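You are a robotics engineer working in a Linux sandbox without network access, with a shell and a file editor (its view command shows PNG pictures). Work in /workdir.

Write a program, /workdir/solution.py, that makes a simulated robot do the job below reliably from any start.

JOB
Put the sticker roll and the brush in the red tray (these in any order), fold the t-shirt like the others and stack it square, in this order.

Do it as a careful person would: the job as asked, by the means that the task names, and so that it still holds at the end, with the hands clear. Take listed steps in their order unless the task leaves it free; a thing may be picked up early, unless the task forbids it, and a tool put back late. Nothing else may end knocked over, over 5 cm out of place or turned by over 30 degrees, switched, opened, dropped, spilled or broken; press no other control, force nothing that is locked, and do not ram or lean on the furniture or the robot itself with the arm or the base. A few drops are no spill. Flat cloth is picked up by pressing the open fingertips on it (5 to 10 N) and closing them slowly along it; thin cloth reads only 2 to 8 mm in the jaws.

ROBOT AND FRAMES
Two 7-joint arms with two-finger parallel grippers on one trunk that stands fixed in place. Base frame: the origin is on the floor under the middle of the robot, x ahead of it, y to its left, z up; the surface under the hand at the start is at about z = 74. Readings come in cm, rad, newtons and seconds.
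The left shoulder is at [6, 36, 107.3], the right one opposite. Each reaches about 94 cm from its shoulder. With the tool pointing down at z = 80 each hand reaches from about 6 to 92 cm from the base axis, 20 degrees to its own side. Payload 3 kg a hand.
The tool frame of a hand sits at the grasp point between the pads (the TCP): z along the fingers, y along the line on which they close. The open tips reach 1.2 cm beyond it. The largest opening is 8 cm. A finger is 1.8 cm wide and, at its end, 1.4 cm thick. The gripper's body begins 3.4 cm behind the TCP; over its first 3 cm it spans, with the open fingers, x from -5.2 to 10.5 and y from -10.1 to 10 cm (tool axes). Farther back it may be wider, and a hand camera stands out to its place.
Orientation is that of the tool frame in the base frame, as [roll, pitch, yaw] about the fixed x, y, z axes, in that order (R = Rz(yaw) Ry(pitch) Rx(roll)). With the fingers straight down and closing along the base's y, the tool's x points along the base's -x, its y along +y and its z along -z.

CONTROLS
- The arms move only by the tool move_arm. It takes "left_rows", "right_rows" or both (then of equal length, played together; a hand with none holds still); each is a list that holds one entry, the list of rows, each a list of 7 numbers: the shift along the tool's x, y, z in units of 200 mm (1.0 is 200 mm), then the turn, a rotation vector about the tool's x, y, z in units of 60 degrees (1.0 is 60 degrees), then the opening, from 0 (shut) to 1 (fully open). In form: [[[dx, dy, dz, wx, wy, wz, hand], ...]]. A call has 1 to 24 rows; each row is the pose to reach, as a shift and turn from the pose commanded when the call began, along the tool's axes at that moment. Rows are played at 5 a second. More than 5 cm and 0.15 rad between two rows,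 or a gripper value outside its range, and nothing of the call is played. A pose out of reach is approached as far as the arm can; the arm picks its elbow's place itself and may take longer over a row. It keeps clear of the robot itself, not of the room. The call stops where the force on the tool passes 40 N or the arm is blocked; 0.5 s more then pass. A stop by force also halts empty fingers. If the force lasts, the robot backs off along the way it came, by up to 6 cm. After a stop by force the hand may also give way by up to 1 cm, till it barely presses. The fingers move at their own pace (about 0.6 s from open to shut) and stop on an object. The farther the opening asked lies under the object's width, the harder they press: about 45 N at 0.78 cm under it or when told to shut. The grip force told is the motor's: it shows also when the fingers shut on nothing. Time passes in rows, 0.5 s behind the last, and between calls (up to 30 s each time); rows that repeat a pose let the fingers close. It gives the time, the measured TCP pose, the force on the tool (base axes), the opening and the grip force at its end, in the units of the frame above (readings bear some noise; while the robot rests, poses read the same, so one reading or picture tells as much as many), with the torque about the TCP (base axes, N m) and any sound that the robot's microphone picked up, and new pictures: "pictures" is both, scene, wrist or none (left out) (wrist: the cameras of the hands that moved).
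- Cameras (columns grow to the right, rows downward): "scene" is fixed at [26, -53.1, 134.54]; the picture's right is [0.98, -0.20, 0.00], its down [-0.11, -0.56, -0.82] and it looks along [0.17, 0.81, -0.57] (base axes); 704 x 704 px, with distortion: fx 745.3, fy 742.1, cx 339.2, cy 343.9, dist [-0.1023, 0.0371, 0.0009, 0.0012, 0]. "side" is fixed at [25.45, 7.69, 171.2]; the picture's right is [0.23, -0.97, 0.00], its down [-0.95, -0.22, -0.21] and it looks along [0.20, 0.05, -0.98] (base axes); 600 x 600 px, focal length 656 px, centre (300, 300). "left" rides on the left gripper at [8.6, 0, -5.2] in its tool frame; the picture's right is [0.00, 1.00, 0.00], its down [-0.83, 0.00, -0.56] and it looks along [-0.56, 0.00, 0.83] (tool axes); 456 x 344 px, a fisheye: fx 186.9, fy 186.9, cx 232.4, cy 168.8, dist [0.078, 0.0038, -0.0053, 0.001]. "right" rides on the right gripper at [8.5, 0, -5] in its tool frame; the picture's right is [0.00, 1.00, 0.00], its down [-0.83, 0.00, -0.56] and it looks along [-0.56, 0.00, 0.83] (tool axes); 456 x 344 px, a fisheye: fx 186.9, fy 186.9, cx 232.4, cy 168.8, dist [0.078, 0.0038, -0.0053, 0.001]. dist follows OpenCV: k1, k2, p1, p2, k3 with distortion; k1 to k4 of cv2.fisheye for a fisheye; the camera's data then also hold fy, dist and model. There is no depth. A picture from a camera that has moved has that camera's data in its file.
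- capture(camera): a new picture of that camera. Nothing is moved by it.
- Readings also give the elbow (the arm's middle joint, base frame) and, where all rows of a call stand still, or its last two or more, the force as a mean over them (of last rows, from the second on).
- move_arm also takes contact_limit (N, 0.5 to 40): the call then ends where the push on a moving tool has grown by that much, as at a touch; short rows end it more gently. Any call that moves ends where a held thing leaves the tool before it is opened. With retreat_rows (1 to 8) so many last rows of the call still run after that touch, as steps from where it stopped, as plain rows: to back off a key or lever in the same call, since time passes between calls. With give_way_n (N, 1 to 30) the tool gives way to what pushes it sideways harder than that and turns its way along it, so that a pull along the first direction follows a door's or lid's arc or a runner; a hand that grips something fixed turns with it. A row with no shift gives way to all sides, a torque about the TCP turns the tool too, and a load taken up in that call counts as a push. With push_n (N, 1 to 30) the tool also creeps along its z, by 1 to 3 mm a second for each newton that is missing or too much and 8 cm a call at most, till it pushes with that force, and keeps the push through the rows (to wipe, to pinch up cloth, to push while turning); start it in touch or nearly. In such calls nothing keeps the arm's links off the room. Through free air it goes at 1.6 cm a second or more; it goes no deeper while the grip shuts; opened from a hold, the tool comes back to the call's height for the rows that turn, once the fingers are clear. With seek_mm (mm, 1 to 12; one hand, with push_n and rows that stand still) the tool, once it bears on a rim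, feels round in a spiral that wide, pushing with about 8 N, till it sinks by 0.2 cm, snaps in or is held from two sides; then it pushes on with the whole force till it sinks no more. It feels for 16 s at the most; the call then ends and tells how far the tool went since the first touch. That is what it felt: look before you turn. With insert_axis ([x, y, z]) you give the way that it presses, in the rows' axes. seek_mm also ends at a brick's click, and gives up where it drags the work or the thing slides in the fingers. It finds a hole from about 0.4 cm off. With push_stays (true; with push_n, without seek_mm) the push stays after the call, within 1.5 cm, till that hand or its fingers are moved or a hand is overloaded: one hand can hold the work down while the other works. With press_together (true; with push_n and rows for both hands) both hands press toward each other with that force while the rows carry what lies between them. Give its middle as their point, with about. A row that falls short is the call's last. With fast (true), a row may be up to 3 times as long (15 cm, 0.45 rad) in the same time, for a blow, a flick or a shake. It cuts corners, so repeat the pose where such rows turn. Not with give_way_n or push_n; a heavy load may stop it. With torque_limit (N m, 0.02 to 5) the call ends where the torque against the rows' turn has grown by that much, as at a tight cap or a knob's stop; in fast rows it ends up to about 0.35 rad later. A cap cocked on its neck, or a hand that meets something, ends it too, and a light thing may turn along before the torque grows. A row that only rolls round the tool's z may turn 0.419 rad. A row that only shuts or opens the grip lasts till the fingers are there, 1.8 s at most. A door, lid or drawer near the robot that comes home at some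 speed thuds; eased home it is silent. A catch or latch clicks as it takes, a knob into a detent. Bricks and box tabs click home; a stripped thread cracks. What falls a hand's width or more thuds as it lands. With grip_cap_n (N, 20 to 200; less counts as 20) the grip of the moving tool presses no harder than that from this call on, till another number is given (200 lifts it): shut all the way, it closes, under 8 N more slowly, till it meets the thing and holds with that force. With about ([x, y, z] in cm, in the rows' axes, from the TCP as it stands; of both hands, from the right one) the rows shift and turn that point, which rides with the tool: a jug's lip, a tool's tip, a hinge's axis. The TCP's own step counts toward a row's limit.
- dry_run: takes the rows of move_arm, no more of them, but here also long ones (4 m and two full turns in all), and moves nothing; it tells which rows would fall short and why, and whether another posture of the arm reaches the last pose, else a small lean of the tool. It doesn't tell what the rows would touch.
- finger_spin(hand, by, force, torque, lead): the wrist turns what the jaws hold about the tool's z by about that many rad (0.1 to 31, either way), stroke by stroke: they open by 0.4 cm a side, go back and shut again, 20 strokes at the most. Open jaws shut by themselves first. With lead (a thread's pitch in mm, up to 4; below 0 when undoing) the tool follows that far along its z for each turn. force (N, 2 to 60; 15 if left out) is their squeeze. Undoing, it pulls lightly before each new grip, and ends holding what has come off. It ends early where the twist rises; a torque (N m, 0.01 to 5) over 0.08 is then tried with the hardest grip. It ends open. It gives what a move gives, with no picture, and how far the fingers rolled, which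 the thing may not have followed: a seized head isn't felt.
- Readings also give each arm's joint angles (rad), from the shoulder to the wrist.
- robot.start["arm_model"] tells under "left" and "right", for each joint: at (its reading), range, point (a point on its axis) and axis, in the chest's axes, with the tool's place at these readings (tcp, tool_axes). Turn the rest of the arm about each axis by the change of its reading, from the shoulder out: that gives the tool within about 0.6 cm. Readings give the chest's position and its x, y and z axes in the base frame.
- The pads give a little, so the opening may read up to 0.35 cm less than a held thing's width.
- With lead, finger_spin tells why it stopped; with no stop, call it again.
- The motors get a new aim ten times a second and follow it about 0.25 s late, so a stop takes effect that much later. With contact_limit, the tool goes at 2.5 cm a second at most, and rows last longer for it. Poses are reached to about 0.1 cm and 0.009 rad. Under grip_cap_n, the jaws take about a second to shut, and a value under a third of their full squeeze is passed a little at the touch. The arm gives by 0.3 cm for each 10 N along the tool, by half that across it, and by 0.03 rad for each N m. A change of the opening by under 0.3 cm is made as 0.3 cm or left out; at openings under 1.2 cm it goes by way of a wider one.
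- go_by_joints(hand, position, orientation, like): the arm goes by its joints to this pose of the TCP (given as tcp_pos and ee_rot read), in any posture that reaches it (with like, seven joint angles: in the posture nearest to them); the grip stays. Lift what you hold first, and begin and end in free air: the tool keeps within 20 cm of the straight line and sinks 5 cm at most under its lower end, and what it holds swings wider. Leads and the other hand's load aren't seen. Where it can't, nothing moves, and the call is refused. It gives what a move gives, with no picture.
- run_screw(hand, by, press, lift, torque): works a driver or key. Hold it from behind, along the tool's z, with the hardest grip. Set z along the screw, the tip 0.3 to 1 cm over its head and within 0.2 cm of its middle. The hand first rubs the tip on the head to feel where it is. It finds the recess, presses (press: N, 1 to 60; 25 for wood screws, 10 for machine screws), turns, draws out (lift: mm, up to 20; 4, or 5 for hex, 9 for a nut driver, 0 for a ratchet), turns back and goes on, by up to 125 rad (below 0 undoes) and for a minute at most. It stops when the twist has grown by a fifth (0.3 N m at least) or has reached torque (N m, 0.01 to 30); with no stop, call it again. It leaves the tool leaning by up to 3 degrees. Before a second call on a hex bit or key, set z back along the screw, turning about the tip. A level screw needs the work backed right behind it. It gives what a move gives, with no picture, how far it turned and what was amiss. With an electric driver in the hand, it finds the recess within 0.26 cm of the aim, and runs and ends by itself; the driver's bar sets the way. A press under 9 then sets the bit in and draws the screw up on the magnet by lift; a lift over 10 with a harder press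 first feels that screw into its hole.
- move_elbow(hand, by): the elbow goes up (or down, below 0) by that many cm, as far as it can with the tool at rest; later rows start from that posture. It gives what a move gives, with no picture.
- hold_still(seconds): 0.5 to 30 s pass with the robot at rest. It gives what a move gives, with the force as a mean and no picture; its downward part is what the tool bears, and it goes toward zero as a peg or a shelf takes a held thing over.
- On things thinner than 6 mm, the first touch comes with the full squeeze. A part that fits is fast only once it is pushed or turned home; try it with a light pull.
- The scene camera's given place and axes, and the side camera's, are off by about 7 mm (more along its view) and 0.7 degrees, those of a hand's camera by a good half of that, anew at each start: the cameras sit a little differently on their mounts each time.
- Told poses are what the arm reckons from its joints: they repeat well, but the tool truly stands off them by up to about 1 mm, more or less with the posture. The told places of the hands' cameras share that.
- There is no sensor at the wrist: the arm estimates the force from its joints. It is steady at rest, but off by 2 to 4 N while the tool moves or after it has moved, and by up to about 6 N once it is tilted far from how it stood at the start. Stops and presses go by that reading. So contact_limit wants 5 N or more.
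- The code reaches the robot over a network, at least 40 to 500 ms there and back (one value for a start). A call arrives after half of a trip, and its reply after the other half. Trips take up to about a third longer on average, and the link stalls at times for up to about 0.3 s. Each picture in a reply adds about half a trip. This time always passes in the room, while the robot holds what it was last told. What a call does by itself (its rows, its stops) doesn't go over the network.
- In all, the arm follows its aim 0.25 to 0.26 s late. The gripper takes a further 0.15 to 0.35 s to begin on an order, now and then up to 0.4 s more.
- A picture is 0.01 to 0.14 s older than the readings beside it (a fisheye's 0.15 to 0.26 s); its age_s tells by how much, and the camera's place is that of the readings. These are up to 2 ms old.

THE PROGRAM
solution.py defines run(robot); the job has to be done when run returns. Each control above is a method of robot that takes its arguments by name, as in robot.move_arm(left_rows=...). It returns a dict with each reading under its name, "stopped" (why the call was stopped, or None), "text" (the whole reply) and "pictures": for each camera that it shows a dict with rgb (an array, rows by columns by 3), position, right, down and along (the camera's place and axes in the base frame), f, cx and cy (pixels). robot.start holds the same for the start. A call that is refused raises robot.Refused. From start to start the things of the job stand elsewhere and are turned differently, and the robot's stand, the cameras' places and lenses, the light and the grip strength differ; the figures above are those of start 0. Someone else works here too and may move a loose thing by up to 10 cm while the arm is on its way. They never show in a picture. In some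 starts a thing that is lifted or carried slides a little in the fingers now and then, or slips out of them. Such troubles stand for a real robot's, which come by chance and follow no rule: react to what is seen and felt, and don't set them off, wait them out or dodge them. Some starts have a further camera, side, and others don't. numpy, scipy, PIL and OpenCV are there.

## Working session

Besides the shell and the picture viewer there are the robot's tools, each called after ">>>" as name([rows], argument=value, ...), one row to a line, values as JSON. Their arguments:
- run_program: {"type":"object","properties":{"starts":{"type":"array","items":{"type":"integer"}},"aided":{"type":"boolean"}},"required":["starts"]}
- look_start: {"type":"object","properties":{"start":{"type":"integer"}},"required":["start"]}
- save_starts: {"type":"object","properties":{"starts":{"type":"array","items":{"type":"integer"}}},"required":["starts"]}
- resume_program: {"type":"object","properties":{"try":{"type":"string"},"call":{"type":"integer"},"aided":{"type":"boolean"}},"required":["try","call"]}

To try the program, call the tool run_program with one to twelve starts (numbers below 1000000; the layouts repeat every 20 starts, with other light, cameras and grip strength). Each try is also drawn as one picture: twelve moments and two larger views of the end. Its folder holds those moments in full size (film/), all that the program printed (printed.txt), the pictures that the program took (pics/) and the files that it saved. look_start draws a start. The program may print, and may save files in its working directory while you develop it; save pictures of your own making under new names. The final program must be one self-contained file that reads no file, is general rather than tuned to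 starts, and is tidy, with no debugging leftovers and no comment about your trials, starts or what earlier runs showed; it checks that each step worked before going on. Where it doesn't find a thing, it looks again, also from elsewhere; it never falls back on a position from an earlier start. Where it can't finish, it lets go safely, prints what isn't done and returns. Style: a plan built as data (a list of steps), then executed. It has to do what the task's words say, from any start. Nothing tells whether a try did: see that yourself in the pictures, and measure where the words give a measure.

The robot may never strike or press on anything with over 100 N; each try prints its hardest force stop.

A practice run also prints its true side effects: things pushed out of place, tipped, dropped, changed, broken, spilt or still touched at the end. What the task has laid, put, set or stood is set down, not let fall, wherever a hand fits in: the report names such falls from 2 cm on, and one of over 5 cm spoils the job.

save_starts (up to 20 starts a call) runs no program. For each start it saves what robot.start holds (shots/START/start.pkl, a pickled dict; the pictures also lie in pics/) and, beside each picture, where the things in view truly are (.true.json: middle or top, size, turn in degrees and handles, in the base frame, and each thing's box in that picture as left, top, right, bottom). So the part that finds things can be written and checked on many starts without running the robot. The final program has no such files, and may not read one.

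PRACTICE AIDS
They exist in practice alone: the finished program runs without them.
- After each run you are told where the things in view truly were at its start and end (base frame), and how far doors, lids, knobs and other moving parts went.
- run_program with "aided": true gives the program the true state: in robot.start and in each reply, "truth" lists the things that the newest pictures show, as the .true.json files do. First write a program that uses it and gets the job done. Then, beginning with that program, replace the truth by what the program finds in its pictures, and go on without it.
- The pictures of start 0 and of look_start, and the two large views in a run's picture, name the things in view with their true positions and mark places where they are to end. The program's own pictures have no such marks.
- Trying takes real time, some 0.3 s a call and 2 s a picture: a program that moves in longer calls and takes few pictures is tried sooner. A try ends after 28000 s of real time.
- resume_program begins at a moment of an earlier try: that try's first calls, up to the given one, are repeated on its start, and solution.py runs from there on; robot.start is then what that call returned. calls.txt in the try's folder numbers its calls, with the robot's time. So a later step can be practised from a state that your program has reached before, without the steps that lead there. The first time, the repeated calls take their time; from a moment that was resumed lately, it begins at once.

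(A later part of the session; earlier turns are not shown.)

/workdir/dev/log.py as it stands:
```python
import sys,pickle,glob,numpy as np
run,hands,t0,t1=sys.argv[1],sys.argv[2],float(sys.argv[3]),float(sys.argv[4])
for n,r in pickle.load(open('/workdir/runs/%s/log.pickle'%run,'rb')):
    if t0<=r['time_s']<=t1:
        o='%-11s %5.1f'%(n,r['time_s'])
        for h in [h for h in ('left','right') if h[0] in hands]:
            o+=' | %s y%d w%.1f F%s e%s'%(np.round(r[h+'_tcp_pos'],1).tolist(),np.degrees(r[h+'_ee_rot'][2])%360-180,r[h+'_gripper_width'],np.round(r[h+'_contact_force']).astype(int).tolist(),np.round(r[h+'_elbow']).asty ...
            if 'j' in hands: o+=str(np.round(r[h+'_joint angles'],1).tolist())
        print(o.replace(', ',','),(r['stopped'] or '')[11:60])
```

View /workdir/v/a.jpg

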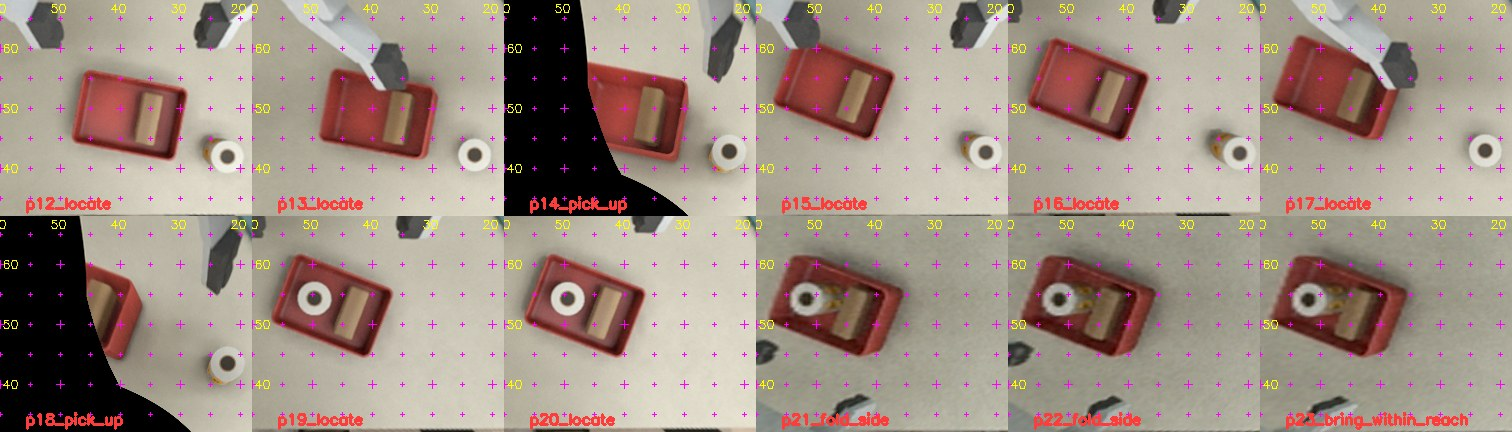

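```bash
cd /workdir; python3 dev/log.py 013_start85 lj 84 114; echo; python3 dev/log.py 013_start92 lrj 105 121; echo;  python3 dev/log.py 013_start89 lrj 172 190; echo; python3 dev/log.py 013_start93 lrj 178 200;
```

```text
travel       84.6 | [42.5,10.1,93.5] y0 w7.9 F[-2,1,-2] e[17,30,137][0.4,0.1,0.1,2.2,0.2,1.2,0.4] 
travel       88.1 | [50.0,21.0,98.2] y-30 w7.9 F[0,-1,0] e[10,35,140][0.3,-0.1,0.0,2.5,0.0,0.8,-0.2] 
travel       92.0 | [32.5,-6.5,80.4] y0 w3.0 F[0,0,-1] e[19,22,134][0.7,0.4,0.2,2.4,-0.2,0.4,1.2] 
reach        93.5 | [32.4,-6.4,75.8] y0 w3.0 F[0,0,1] e[21,19,131][0.8,0.5,0.2,2.3,-0.3,0.3,1.2] 
fold_side    95.3 | [32.5,-6.4,75.4] y0 w3.0 F[-2,2,6] e[21,19,130][0.8,0.5,0.2,2.3,-0.3,0.3,1.2] 
fold_side    98.5 | [32.6,-7.9,75.4] y0 w0.3 F[0,2,6] e[21,18,130][0.8,0.5,0.2,2.3,-0.3,0.3,1.3] 
carry_cloth 102.8 | [32.5,-6.9,76.6] y0 w0.3 F[0,0,0] e[21,19,131][0.8,0.5,0.2,2.3,-0.3,0.3,1.2] 
let_go      104.2 | [32.5,-6.9,76.6] y0 w3.2 F[0,0,0] e[21,19,131][0.8,0.5,0.2,2.3,-0.3,0.3,1.2] 
let_go      105.9 | [32.4,-5.8,77.0] y0 w3.2 F[1,1,-1] e[26,23,130][0.4,0.6,0.4,2.5,-0.3,-0.2,1.0] row 5 (left hand): the force on the tool passed i
give_up     107.5 | [32.4,-5.8,91.1] y0 w3.2 F[0,0,-1] e[19,33,137][-0.4,0.3,1.3,2.6,-0.1,0.2,1.0] 
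give_up     109.1 | [32.4,-5.8,91.1] y0 w3.2 F[0,0,-1] e[19,33,137][-0.4,0.3,1.3,2.6,-0.1,0.2,1.0] 
travel      111.3 | [42.2,9.2,95.2] y-17 w6.9 F[0,0,-1] e[17,45,137][-1.3,0.5,1.8,2.6,-0.5,0.7,0.6] row 8 (left hand): the arm was blocked (forearm o
give_up     112.7 | [42.2,9.2,95.2] y-17 w8.0 F[0,0,-1] e[17,45,137][-1.3,0.5,1.8,2.6,-0.5,0.7,0.6] 
give_up     113.9 | [42.2,9.2,95.2] y-17 w8.0 F[0,0,-1] e[17,45,137][-1.3,0.5,1.8,2.6,-0.5,0.7,0.6] 

let_go      106.0 | [27.5,-6.7,76.6] y0 w3.2 F[1,-1,0] e[15,17,132][1.2,0.4,-0.0,2.4,0.1,0.3,1.1] | [60.4,-15.9,76.6] y-31 w3.2 F[0,-1,1] e[29,-26,128][0.5,0.6,-0.1,2.1,0.1,0.5,0.8] 
let_go      109.3 | [27.5,-12.3,84.4] y0 w3.2 F[1,1,-1] e[15,21,135][0.9,0.3,0.2,2.4,0.2,0.2,0.9] | [57.4,-20.7,84.4] y-31 w3.2 F[2,-1,1] e[24,-26,133][0.6,0.4,-0.3,2.1,-0.1,0.8,0.9] 
travel      112.8 | [50.0,21.0,98.0] y-29 w8.0 F[0,-1,-1] e[11,36,140][0.6,-0.1,-0.3,2.5,-0.0,0.8,-0.2] | [55.0,-14.1,109.6] y0 w8.0 F[1,-2,0] e[20,-30,136][0.5,0.2,-0.1,1.6,0.2,1.7,0.3] 
travel      117.9 | [26.1,-33.1,80.4] y0 w2.3 F[1,0,0] e[17,8,121][1.1,0.9,0.2,1.4,-0.2,0.8,1.4] | [59.6,-40.8,80.5] y-26 w2.3 F[0,-1,2] e[27,-33,132][0.2,0.5,-0.3,2.2,0.3,0.5,0.2] 
reach       119.0 | [26.3,-33.2,77.5] y0 w2.3 F[1,0,-1] e[18,8,119][1.1,0.9,0.2,1.4,-0.2,0.8,1.4] | [59.5,-41.0,77.1] y-26 w2.3 F[0,-1,0] e[29,-34,130][0.2,0.6,-0.3,2.2,0.3,0.4,0.1] 

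travel      175.3 | [39.3,1.9,95.2] y-77 w4.4 F[0,0,-2] e[11,31,139][0.6,-0.0,0.2,2.4,0.0,0.7,-0.6] | [47.4,-35.5,95.1] y102 w4.5 F[0,1,0] e[8,-40,140][0.5,-0.2,-0.5,2.7,-0.2,0.7,-1.6] 
travel      178.1 | [36.9,-9.8,81.1] y-77 w4.4 F[0,0,-2] e[19,20,132][0.8,0.5,0.1,2.2,-0.3,0.4,-0.1] | [40.2,-25.8,81.1] y102 w4.5 F[1,-2,-1] e[17,-31,138][0.6,0.1,-0.3,2.9,0.3,0.1,-1.7] 
reach       179.9 | [36.9,-9.8,79.8] y-78 w4.4 F[-2,2,-1] e[20,19,131][0.8,0.5,0.1,2.2,-0.3,0.4,-0.1] | [40.4,-25.8,78.6] y102 w4.5 F[1,2,-1] e[20,-30,136][0.4,0.2,-0.0,2.9,0.3,-0.0,-1.7] 
give_up     181.1 | [36.9,-9.8,88.3] y-78 w4.4 F[1,1,1] e[17,23,135][0.8,0.3,0.2,2.2,-0.2,0.6,-0.2] | [40.4,-25.8,78.6] y102 w4.5 F[1,1,-1] e[20,-30,136][0.4,0.2,-0.0,2.9,0.3,-0.0,-1.7] 
give_up     182.4 | [36.9,-9.8,88.3] y-78 w4.4 F[1,0,0] e[17,23,135][0.8,0.3,0.2,2.2,-0.2,0.6,-0.2] | [40.4,-25.8,91.2] y102 w4.5 F[1,-2,-1] e[6,-40,140][0.6,-0.3,-0.4,2.9,-0.3,0.5,-1.3] 
travel      186.8 | [49.8,21.1,98.3] y-29 w8.0 F[0,-1,0] e[10,35,140][0.4,-0.1,-0.0,2.5,-0.0,0.8,-0.2] | [54.9,-15.3,101.5] y0 w8.0 F[-1,-2,-3] e[22,-29,135][0.5,0.3,-0.2,1.8,0.2,1.5,0.3] 

pinch       178.5 | [28.8,-30.0,77.6] y5 w0.0 F[1,0,0] e[20,10,121][1.0,0.9,0.3,1.5,-0.3,0.7,1.5] | [60.9,-36.6,75.5] y-31 w0.3 F[0,-2,8] e[30,-31,128][0.3,0.6,-0.3,2.2,0.4,0.4,0.3] 
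reach       180.1 | [29.0,-30.4,75.8] y5 w2.9 F[0,2,0] e[20,9,120][1.0,0.9,0.3,1.5,-0.3,0.7,1.5] | [60.9,-36.6,75.5] y-31 w0.3 F[0,-2,8] e[30,-31,128][0.3,0.6,-0.3,2.2,0.4,0.4,0.3] 
fold_side   182.0 | [28.9,-30.4,75.4] y5 w2.9 F[-1,2,7] e[20,9,119][1.0,0.9,0.3,1.5,-0.3,0.7,1.5] | [60.9,-36.6,75.5] y-31 w0.3 F[1,-2,8] e[30,-31,129][0.3,0.6,-0.3,2.2,0.4,0.4,0.3] 
fold_side   185.0 | [28.8,-29.0,75.5] y5 w0.3 F[0,-1,7] e[20,10,120][1.0,0.9,0.3,1.6,-0.3,0.7,1.5] | [60.9,-36.6,75.5] y-31 w0.3 F[1,-2,8] e[30,-31,129][0.3,0.6,-0.3,2.2,0.4,0.4,0.3] 
carry_cloth 190.2 | [28.4,-24.5,76.5] y5 w0.3 F[0,0,1] e[20,12,124][1.0,0.8,0.3,1.8,-0.3,0.6,1.5] | [58.2,-11.0,77.5] y42 w0.3 F[1,0,-1] e[28,-25,129][0.5,0.6,-0.0,2.1,0.0,0.5,-0.3] 
let_go      191.6 | [28.4,-24.5,76.5] y5 w3.2 F[0,1,1] e[20,12,124][1.0,0.8,0.3,1.8,-0.3,0.6,1.5] | [58.2,-11.0,77.5] y42 w3.2 F[1,0,-1] e[28,-25,129][0.5,0.6,-0.0,2.1,0.0,0.5,-0.3] 
let_go      195.0 | [27.9,-18.9,84.6] y5 w3.2 F[0,1,0] e[18,15,129][1.0,0.6,0.3,1.8,-0.3,1.0,1.5] | [54.4,-6.8,84.9] y42 w3.2 F[2,-1,-1] e[25,-28,133][0.3,0.4,0.2,2.1,0.3,0.7,-0.5] 
travel      198.9 | [33.4,-8.7,93.0] y-3 w4.5 F[-1,0,-1] e[9,23,137][1.8,0.2,-0.8,2.3,0.2,0.7,0.8] | [54.4,-9.4,96.3] y30 w4.5 F[2,-1,-2] e[19,-29,136][0.4,0.2,0.1,2.1,-0.0,1.0,-0.0] 
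```

```bash
cd /workdir; ls; wc -l src/*.py; cat build.sh; cat src/a_geometry.py src/b_vision.py
```

```text
build.sh
dev
pics
runs
shots
solution.py
src
start0
v
   99 src/a_geometry.py
  168 src/b_vision.py
   73 src/c_cloth_vision.py
  152 src/d_motion.py
  220 src/e_tray.py
  314 src/f_cloth.py
   60 src/g_plan.py
 1086 total
#!/bin/bash
cd /workdir; cat src/[a-g]_*.py "$@" > solution.py
"""Put the sticker roll and the brush in the red tray, then fold the t-shirt and stack it.

Lengths are in cm and angles in degrees, in the robot's base frame. Everything is
found with the hand cameras. The job is the list PLAN at the end of this file.
"""
from collections import namedtuple

import cv2
import numpy as np
from scipy.optimize import least_squares
from scipy.spatial import cKDTree
from scipy.spatial.transform import Rotation

HANDS = ("left", "right")
SHOULDER = {"left": np.array([6.0, 36.0]), "right": np.array([6.0, -36.0])}
WRIST = {"left": -60.0, "right": 60.0}     # the middle of each wrist's range of yaw
NEAR, FAR = 31.5, 75.5                     # reach from a shoulder with the fingers straight down
CAMERA = np.array([8.5, 0.0, -5.1])        # a hand camera's place in the tool frame
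LEFT, RIGHT = 1, -1
UP = np.array([0.0, 0.0, 1.0])
TABLE = 74.0          # height of the table top
CLOTH = TABLE + 0.3   # height of the edge of flat cloth
PILE = TABLE + 4.0    # height of the top of the pile
CLEAR = TABLE + 16.0  # fingertips at this height clear the things on the table
TIP = 1.2             # the fingertips reach this far beyond the TCP
OPEN = 8.0            # largest opening of a gripper
PIXELS = 6.0          # pixels per cm in a top view


class Failed(Exception):
    """A step could not be done."""


# ---------------------------------------------------------------- geometry

def unit(angle):
    return np.stack([np.cos(np.radians(angle)), np.sin(np.radians(angle))], -1)


def heading(way):
    return float(np.degrees(np.arctan2(way[1], way[0])))


def nearest(angle, to, period=360.0):
    """The angle that is equal to `angle` modulo `period` and lies nearest to `to`."""
    return to + (angle - to + period / 2) % period - period / 2


def distance(a, b):
    return float(np.linalg.norm(np.asarray(a)[:2] - np.asarray(b)[:2]))


def level(way):
    return np.array([way[0], way[1], 0.0])


def turn(axis, angle):
    return Rotation.from_rotvec(np.radians(angle) * np.asarray(axis, float)).as_matrix()


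def area(outline):
    return cv2.contourArea(outline.astype("f4"))


def middle(outline):
    m = cv2.moments(outline.astype("f4"))
    return np.array([m["m10"], m["m01"]]) / m["m00"]


def grid(us, vs):
    return np.stack(np.meshgrid(us, vs), -1).reshape(-1, 2)


class Frame:
    """Level axes: u runs along `angle`, v to the left of it. `size` is that of the thing it sits in."""

    def __init__(self, origin, angle, size=(0.0, 0.0)):
        self.origin, self.angle, self.size = np.array(origin, float), float(angle), np.array(size, float)
        self.axes = np.array([unit(angle), unit(angle + 90)])

    def local(self, points):
        return (np.asarray(points, float)[..., :2] - self.origin) @ self.axes.T

    def world(self, points):
        return self.origin + np.asarray(points, float) @ self.axes

    def outside(self, points):
        """How far points lie outside the thing's rectangle; below zero inside it."""
        over = abs(self.local(points)) - self.size / 2
        return np.linalg.norm(np.maximum(over, 0), axis=-1) + np.minimum(over.max(-1), 0)


def rectangle(points, along=None):
    """The smallest rectangle round the points, with u along its long side or nearest to `along`."""
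    centre, (a, b), angle = cv2.minAreaRect(points.astype("f4"))
    angle = nearest(angle + 90 * (b > a), 0, 180) if along is None else nearest(angle, along, 90)
    return Frame(centre, angle, np.ptp(Frame(centre, angle).local(points), axis=0))


# ---------------------------------------------------------------- seeing

def camera_axes(picture):
    return np.array([picture["right"], picture["down"], picture["along"]], float)


def remounted(picture, error):
    """The picture, its camera shifted by error[:3] and turned by error[3:] in the camera's own axes."""
    axes = camera_axes(picture)
    right, down, along = Rotation.from_rotvec(error[3:], degrees=True).as_matrix().T @ axes
    return dict(picture, position=picture["position"] + error[:3] @ axes, right=right, down=down, along=along)


def fisheye(picture, points):
    """Pixel columns and rows of points, and their angles off the optical axis in rad."""
    x, y, z = np.moveaxis((points - picture["position"]) @ camera_axes(picture).T, -1, 0)
    radius = np.hypot(x, y) + 1e-9
    off = np.arctan2(radius, z)
    gain = off * np.polyval([*picture["dist"][3::-1], 1.0], off ** 2) / radius
    return picture["cx"] + picture["f"] * x * gain, picture["cy"] + picture["fy"] * y * gain, off


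def square(size):
    return np.ones((size, size), "u1")


def opened(mask, size=3):
    return cv2.morphologyEx(mask.astype("u1"), cv2.MORPH_OPEN, square(size)) > 0


def grown(mask, size):
    return cv2.dilate(mask.astype("u1"), square(size)) > 0


class TopView:
    """A hand camera's picture, drawn to scale from above for things at height z.

    Its colours are relative to those of the table, which is (1, 1, 1).
    """

    def __init__(self, picture, z, reach=50.0):
        self.eye = np.asarray(picture["position"], float)
        self.corner = self.eye[:2] - reach
        steps = np.arange(0, 2 * reach, 1 / PIXELS)
        self.xy = self.corner + np.stack(np.meshgrid(steps, steps), -1)
        col, row, off = fisheye(picture, np.dstack([self.xy, np.full(self.xy.shape[:2], z)]))
        height, width = picture["rgb"].shape[:2]
        self.seen = (off < 1.1) & (col > 1) & (col < width - 2) & (row > 1) & (row < 0.85 * height)
        self.clear = self.seen & (row < 0.6 * height)    # the fingers never show here
        smooth = cv2.GaussianBlur(picture["rgb"].astype("f4"), (0, 0), 0.6)
        rgb = cv2.remap(smooth, col.astype("f4"), row.astype("f4"), cv2.INTER_LINEAR)
        pale = self.clear & (np.ptp(rgb, axis=2) < 0.3 * rgb.max(2)) & (off < 0.9)
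        pale &= rgb.max(2) > 0.6 * np.percentile(rgb.max(2)[pale], 80)
        self.r, self.g, self.b = np.moveaxis(rgb / np.median(rgb[pale], axis=0) + 1e-3, -1, 0).copy()

    def table(self):
        high, low = np.maximum.reduce([self.r, self.g, self.b]), np.minimum.reduce([self.r, self.g, self.b])
        return self.seen & (low > 0.3) & (high < 1.22 * low)

    def teal(self):
        cold = np.minimum(self.g, self.b)
        core = opened(self.seen & (cold - self.r > 0.14 * (cold + self.r) + 0.01))
        darker = self.r < 0.4 * cv2.erode(self.r, square(11)) + 0.6 * cv2.dilate(self.r, square(11))
        return core | (darker & grown(core, 5) & self.seen)

    def red(self):
        return opened(self.seen & (self.r > 1.7 * self.g) & (self.g < 1.3 * self.b + 0.03) & (self.r > 0.15))

    def brown(self):
        r, g, b = (cv2.blur(colour, (3, 3)) for colour in (self.r, self.g, self.b))
        return opened(self.seen & (r > 1.08 * g) & (g > 1.05 * b) & (r > 1.2 * b) & (r < 1.52 * g) & (r > 0.25), 5)

    def yellow(self):
        return self.seen & (self.g > 2.0 * self.b) & (self.r > self.g) & (self.r < 1.7 * self.g) & (self.g > 0.2)

    def dark(self):
        return opened(self.seen & (np.maximum.reduce([self.r, self.g, self.b]) < 0.35) & ~self.teal())

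    def sample(self, image, points):
        col, row = np.moveaxis(np.round((points - self.corner) * PIXELS).astype(int), -1, 0)
        return image[np.clip(row, 0, len(image) - 1), np.clip(col, 0, len(image) - 1)]

    def outlines(self, mask, least):
        """Outlines of the patches in the mask that cover at least so many square cm, largest first."""
        found = cv2.findContours(opened(mask).astype("u1"), cv2.RETR_EXTERNAL, cv2.CHAIN_APPROX_NONE)[0]
        found = [self.corner + contour[:, 0] / PIXELS for contour in found]
        return sorted((outline for outline in found if area(outline) > least), key=area, reverse=True)

    def inside(self, outline, margin=0.0):
        mask = np.zeros(self.seen.shape, "u1")
        cv2.fillPoly(mask, [np.round((outline - self.corner) * PIXELS).astype("i4")], 1)
        return cv2.erode(mask, square(1 + 2 * round(margin * PIXELS))) > 0


def mount_error(pictures):
    """How a camera sits off its told place: what makes its pictures of the flat shirt agree."""
    edges = []
    for picture in pictures:
        view = TopView(picture, CLOTH)
        for outline in view.outlines(view.teal(), 650)[:1]:
            along = np.roll(outline, -5, 0) - np.roll(outline, 5, 0)
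            normal = along[:, ::-1] * [-1, 1] / (np.linalg.norm(along, axis=1, keepdims=True) + 1e-9)
            smooth = np.mean([np.roll(outline, k, 0) for k in range(-2, 3)], axis=0)
            keep = view.sample(view.table() & view.clear, outline + 0.9 * normal)
            rays = (np.c_[smooth, np.full(len(smooth), CLOTH)] - view.eye) @ camera_axes(picture).T
            edges.append((picture, rays[keep][::2], normal[keep][::2]))

    def on_table(error):
        places = []
        for picture, rays, _ in edges:
            moved = remounted(picture, error)
            ways = rays @ camera_axes(moved)
            places.append((moved["position"] + ways * (CLOTH - moved["position"][2]) / ways[:, 2:])[:, :2])
        return places

    error = np.zeros(6)
    for within in (2.5, 1.2, 0.6):
        places, pairs = on_table(error), []
        for i in range(len(edges)):
            for j in range(i):
                gap, match = cKDTree(places[j]).query(places[i])
                good = (gap < within) & (np.sum(edges[i][2] * edges[j][2][match], axis=1) > 0.9)
                pairs.append((i, np.flatnonzero(good), j, match[good]))

        def misfit(guess):
            at = on_table(guess)
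            gaps = [np.sum((at[i][a] - at[j][b]) * edges[j][2][b], axis=1) for i, a, j, b in pairs]
            return np.concatenate([*gaps, 0.8 * guess])

        error = least_squares(misfit, error, loss="soft_l1", f_scale=0.25).x
    return error


def find_tray(picture):
    view = TopView(picture, TABLE + 3.0)
    for outline in view.outlines(view.red(), 120):
        tray = rectangle(outline)
        whole = view.sample(view.seen, tray.world(tray.local(outline) * 1.1)).all()
        if whole and 15 < tray.size[0] < 22 and 10 < tray.size[1] < 16 and area(outline) > 0.8 * tray.size.prod():
            yield tray


def find_brush(picture):
    """The brush is a brown block with table, tray or cloth all round it."""
    view = TopView(picture, TABLE + 1.6)
    ground = view.table() | grown(view.red(), 5) | view.teal()
    for outline in view.outlines(view.brown() & ~grown(opened(view.yellow()), 3), 12):
        brush = rectangle(outline)
        length, width = brush.size
        around = brush.world(unit(np.arange(0, 360, 10)) * (brush.size * 0.6 + 1.0))
        if 6.5 < length < 11.5 and 1.8 < width < 5.5 and view.sample(ground, around).mean() > 0.65:
            yield brush


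def find_roll(picture):
    """The roll is a white ring round a dark hole."""
    view = TopView(picture, TABLE + 3.0)
    pale = cv2.GaussianBlur(np.minimum.reduce([view.r, view.g, view.b]) * view.seen, (0, 0), 1.0)
    shifts = np.round(1.9 * PIXELS * unit(np.arange(0, 360, 30))).astype(int)
    ring = np.min([np.roll(pale, shift, (0, 1)) for shift in shifts], axis=0)
    hole = cv2.dilate(pale, cv2.getStructuringElement(cv2.MORPH_ELLIPSE, (7, 7)))
    score = np.where(ring > 0.6, (ring - hole) / (ring + 1e-3), 0)
    if score.max() > 0.3:
        near = np.linalg.norm(view.xy - view.xy.reshape(-1, 2)[score.argmax()], axis=2) < 1.9
        darkness = np.maximum(0.8 * np.percentile(pale[near], 80) - pale[near], 0).clip(0, 0.25)
        yield Frame(np.average(view.xy[near], axis=0, weights=darkness), 0)
```

```bash
cd /workdir; cat src/c_cloth_vision.py src/d_motion.py
```

```text
def find_obstacles(pictures):
    """Points at the feet of tall dark things: large dark patches that no picture shows as table."""
    views = [TopView(picture, TABLE) for picture in pictures]
    points = [np.zeros((0, 2))]
    for view in views:
        points += [outline[::3] for outline in view.outlines(view.dark() & view.clear, 60)]
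    points = np.vstack(points)
    for view in views:
        points = points[~view.sample(~grown(~view.table(), 9), points)]
    return points


def find_cloth(picture, near, z=CLOTH):
    """The outline of the piece of cloth that lies at this place."""
    view = TopView(picture, z)
    outlines = [outline for outline in view.outlines(view.teal(), 250) if distance(middle(outline), near) < 18]
    return min(outlines, key=lambda outline: distance(middle(outline), near), default=None)


def find_pile(picture, shirt):
    """The pile of folded shirts, with u toward their collars: the print lies at the other end."""
    view = TopView(picture, PILE - 0.5)
    for outline in view.outlines(view.teal(), 300):
        pile = rectangle(outline)
        ink = view.xy[view.inside(outline, 0.7) & ~view.teal()]
        if area(outline) < 700 and pile.size[0] < 30 and len(ink) > 100 and distance(pile.origin, shirt) > 15:
            return rectangle(outline, heading(pile.origin - ink.mean(0)))
    return None


def cloth_frame(outline, toward):
    """A frame with its origin in the middle of the straight end (hem or fold) and u toward the collar."""
    hull = cv2.approxPolyDP(cv2.convexHull(outline.astype("f4")), 0.5, True)[:, 0].astype(float)
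    sides = np.roll(hull, -1, 0) - hull
    centres, inward = hull + sides / 2, sides[:, ::-1] * [-1, 1]
    inward *= np.sign(np.sum(inward * (middle(outline) - centres), axis=1, keepdims=True))
    end = np.argmax(inward @ unit(toward))
    cloth = Frame(centres[end], nearest(heading(inward[end]), toward))
    for _ in range(3):
        u, v = cloth.local(outline).T
        across = (v[u < 6].max() + v[u < 6].min()) / 2
        flanks = [(u > 3) & (u < min(24, u.max() - 6)) & (side * (v - across) > 4) for side in (LEFT, RIGHT)]
        if min(flank.sum() for flank in flanks) < 30:
            raise Failed("the shirt has no straight sides")
        left, right = (np.polyfit(u[flank], v[flank], 1) for flank in flanks)
        (slope, offset), width = (left + right) / 2, np.polyval(left - right, 8)
        start = np.median(u[(u < 4) & (abs(v - offset) < width / 2 - 1.5)])
        angle = cloth.angle + np.degrees(np.arctan(slope))
        cloth = Frame(cloth.world([start, offset]), angle, (u.max() - start, width))
    return cloth


def find_cuff(outline, body, side):
    """The two corners of the sleeve's opening, as u and distance from the body's axis; None if it is folded in."""
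    points = body.local(outline) * [1, side]
    points = points[points[:, 1] > body.size[1] / 2 + 2.0]
    if len(points) < 40:
        return None
    return points[np.argmax(points @ unit(160))], points[np.argmax(points @ unit(80))]


def find_print(picture, outline, z):
    """The orange line on a shirt's chest, with u toward the collar, where the larger letters stand."""
    view = TopView(picture, z)
    inside = view.inside(outline, 0.7)
    line = view.xy[inside & (view.r > 1.3 * view.b) & (view.r > view.g)]
    letters = view.xy[inside & (view.r > 0.5) & (view.r < 1.15 * view.b)]
    if len(line) < 40 or len(letters) < 40:
        return None
    across = heading(cv2.fitLine(line.astype("f4"), cv2.DIST_HUBER, 0, 0.01, 0.01)[:2, 0])
    return Frame(line.mean(0), nearest(across + 90, heading(letters.mean(0) - line.mean(0)), 180))


# ---------------------------------------------------------------- moving

Pose = namedtuple("Pose", "position rotation opening", defaults=(None, None, None))   # None: as before


def tool(yaw, pitch=0.0):
    """Fingers down, closing across the direction `yaw`; the camera stands out against that direction."""
    return turn(UP, yaw) @ turn([0, 1, 0], pitch) @ np.diag([-1.0, 1.0, -1.0])


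def yaw_of(hand, rotation):
    return nearest(heading(rotation[:, 1]) - 90, WRIST[hand])


def tips_at(hand, xy, z, rotation, opening=None):
    """The pose that puts the fingertips there, leaning where the place is very far or very near."""
    way = np.asarray(xy) - SHOULDER[hand]
    reach = np.linalg.norm(way)
    lean = np.clip(3.0 * (reach - FAR), 0, 25) - np.clip(2.4 * (NEAR - reach), 0, 20)
    axis = np.cross(level(way / reach), UP)
    share = axis @ rotation[:, 1]
    if abs(share) > 0.5:    # leaning about the closing line keeps both fingertips level
        axis, lean = rotation[:, 1], np.clip(lean / share, -30, 30)
    rotation = turn(axis, lean) @ rotation
    return Pose(np.array([*xy, z]) - TIP * rotation[:, 2], rotation, opening)


def eye_at(hand, xy, z, yaw=0.0):
    """The pose in which the hand's camera looks down from there, or from as near to it as the arm allows."""
    way = np.asarray(xy, float) - SHOULDER[hand]
    reach = np.linalg.norm(way)
    rotation = tool(yaw, 28)
    place = SHOULDER[hand] + way / reach * np.clip(reach, 35, 68)
    return Pose(np.array([*place, z]) - rotation @ CAMERA, rotation, OPEN)


def split(hand, pose):
    """A pose as seven numbers that can be blended without taking the wrist past its stop."""
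    yaw = yaw_of(hand, pose.rotation)
    lean = Rotation.from_matrix(tool(yaw).T @ pose.rotation).as_rotvec()
    return np.array([*pose.position, np.radians(yaw), *lean, pose.opening])


def joined(numbers):
    rotation = tool(np.degrees(numbers[3])) @ Rotation.from_rotvec(numbers[4:7]).as_matrix()
    return Pose(numbers[:3], rotation, numbers[7])


class Arms:
    """The robot's controls, in terms of poses in the base frame."""

    def __init__(self, robot):
        self.robot, self.reading = robot, dict(robot.start)
        self.opening = {hand: OPEN for hand in HANDS}
        self.mount = {hand: np.zeros(6) for hand in HANDS}

    def pose(self, hand):
        rotation = Rotation.from_euler("xyz", self.reading[hand + "_ee_rot"]).as_matrix()
        return Pose(np.array(self.reading[hand + "_tcp_pos"], float), rotation, self.opening[hand])

    def tips(self, hand):
        pose = self.pose(hand)
        return pose.position + TIP * pose.rotation[:, 2]

    def width(self, hand):
        return self.reading[hand + "_gripper_width"]

    def shifted(self, hand, by, opening=None):
        return Pose(self.pose(hand).position + by, None, opening)

    def picture(self, hand):
        return remounted(self.robot.capture(camera=hand)["pictures"][hand], self.mount[hand])

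    def play(self, poses, **options):
        """One call of move_arm, with a row for each pose. Returns why it was stopped, if it was."""
        for hand, way in poses.items():
            here, axes, _ = self.pose(hand)
            options[hand + "_rows"] = [[np.r_[axes.T @ (pose.position - here) / 20,
                                              Rotation.from_matrix(axes.T @ pose.rotation).as_rotvec() * 3 / np.pi,
                                              np.clip(pose.opening / OPEN, 0, 1)].tolist() for pose in way]]
        self.reading.update(self.robot.move_arm(**options))
        self.opening.update({hand: way[-1].opening for hand, way in poses.items()})
        return self.reading["stopped"]

    def rows(self, ways, step):
        """The ways of the hands, played together, in steps short enough for a row."""
        last = {hand: self.pose(hand) for hand in ways}
        rows = {hand: [] for hand in ways}
        for k in range(max(map(len, ways.values()))):
            legs = {}
            for hand, way in ways.items():
                goal = Pose(*(old if new is None else new for old, new in zip(last[hand], way[min(k, len(way) - 1)])))
                legs[hand] = split(hand, last[hand]), split(hand, goal) - split(hand, last[hand])
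                last[hand] = goal
            count = max(max(np.linalg.norm(change[:3]) / step, (abs(change[3]) + np.linalg.norm(change[4:7])) / 0.145)
                        for _, change in legs.values())
            count = max(1, int(np.ceil(count - 0.02)))
            for hand, (start, change) in legs.items():
                rows[hand] += [joined(start + change * (n + 1) / count) for n in range(count)]
        return rows

    def move(self, ways, step=4.5, **options):
        """Take each hand through its poses. With a contact limit, tell whether there was a contact."""
        ways = {hand: way if isinstance(way, list) else [way] for hand, way in ways.items()}
        for _ in range(12):
            rows = self.rows(ways, step)
            turned = np.max([[abs(yaw_of(hand, pose.rotation) - yaw_of(hand, way[0].rotation)) for pose in way]
                             for hand, way in rows.items()], axis=0)
            count = min(24, int(np.sum(np.maximum.accumulate(turned) < 150)))
            stopped = self.play({hand: way[:count] for hand, way in rows.items()}, **options)
            if stopped and "contact_limit" in options:
                return True
            if stopped:
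                raise Failed(f"the arm was stopped ({stopped})")
            ways = {hand: way[count:] for hand, way in rows.items()}
            if not any(ways.values()):
                return False
        raise Failed("the arm does not get there")

    def reach(self, ways, step=4.5):
        """Move, and make sure that the hands have arrived."""
        self.move(ways, step)
        for hand, way in ways.items():
            goal = way[-1] if isinstance(way, list) else way
            if np.linalg.norm(self.pose(hand).position - goal.position) > 1.0:
                raise Failed(f"the {hand} hand does not reach {goal.position.round()}")

    def travel(self, goals):
        """Go to poses by way of a height at which the hands clear everything low."""
        ways = {}
        for hand, goal in goals.items():
            tips = self.tips(hand)
            upright = tool(yaw_of(hand, self.pose(hand).rotation))
            rise = tips_at(hand, tips[:2], CLEAR, upright) if tips[2] < CLEAR - 1 else Pose()
            above = goal._replace(position=goal.position + UP * max(0, CLEAR + TIP - goal.position[2]))
            ways[hand] = [rise, above, goal]
        self.move(ways)
        for hand in goals:
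            self.raise_elbow(hand)

    def raise_elbow(self, hand):
        """Keep the elbow over the line from shoulder to wrist, clear of the walls and the other arm."""
        position, rotation, _ = self.pose(hand)
        arm = Frame(SHOULDER[hand], heading((position - 21 * rotation[:, 2])[:2] - SHOULDER[hand]))
        if abs(arm.local(self.reading[hand + "_elbow"])[1]) > 6:
            self.reading.update(self.robot.move_elbow(hand=hand, by=10))

    def look(self, hand, xy, z, yaw=0.0, **others):
        self.travel({hand: eye_at(hand, xy, z, yaw), **others})
        return self.picture(hand)
```

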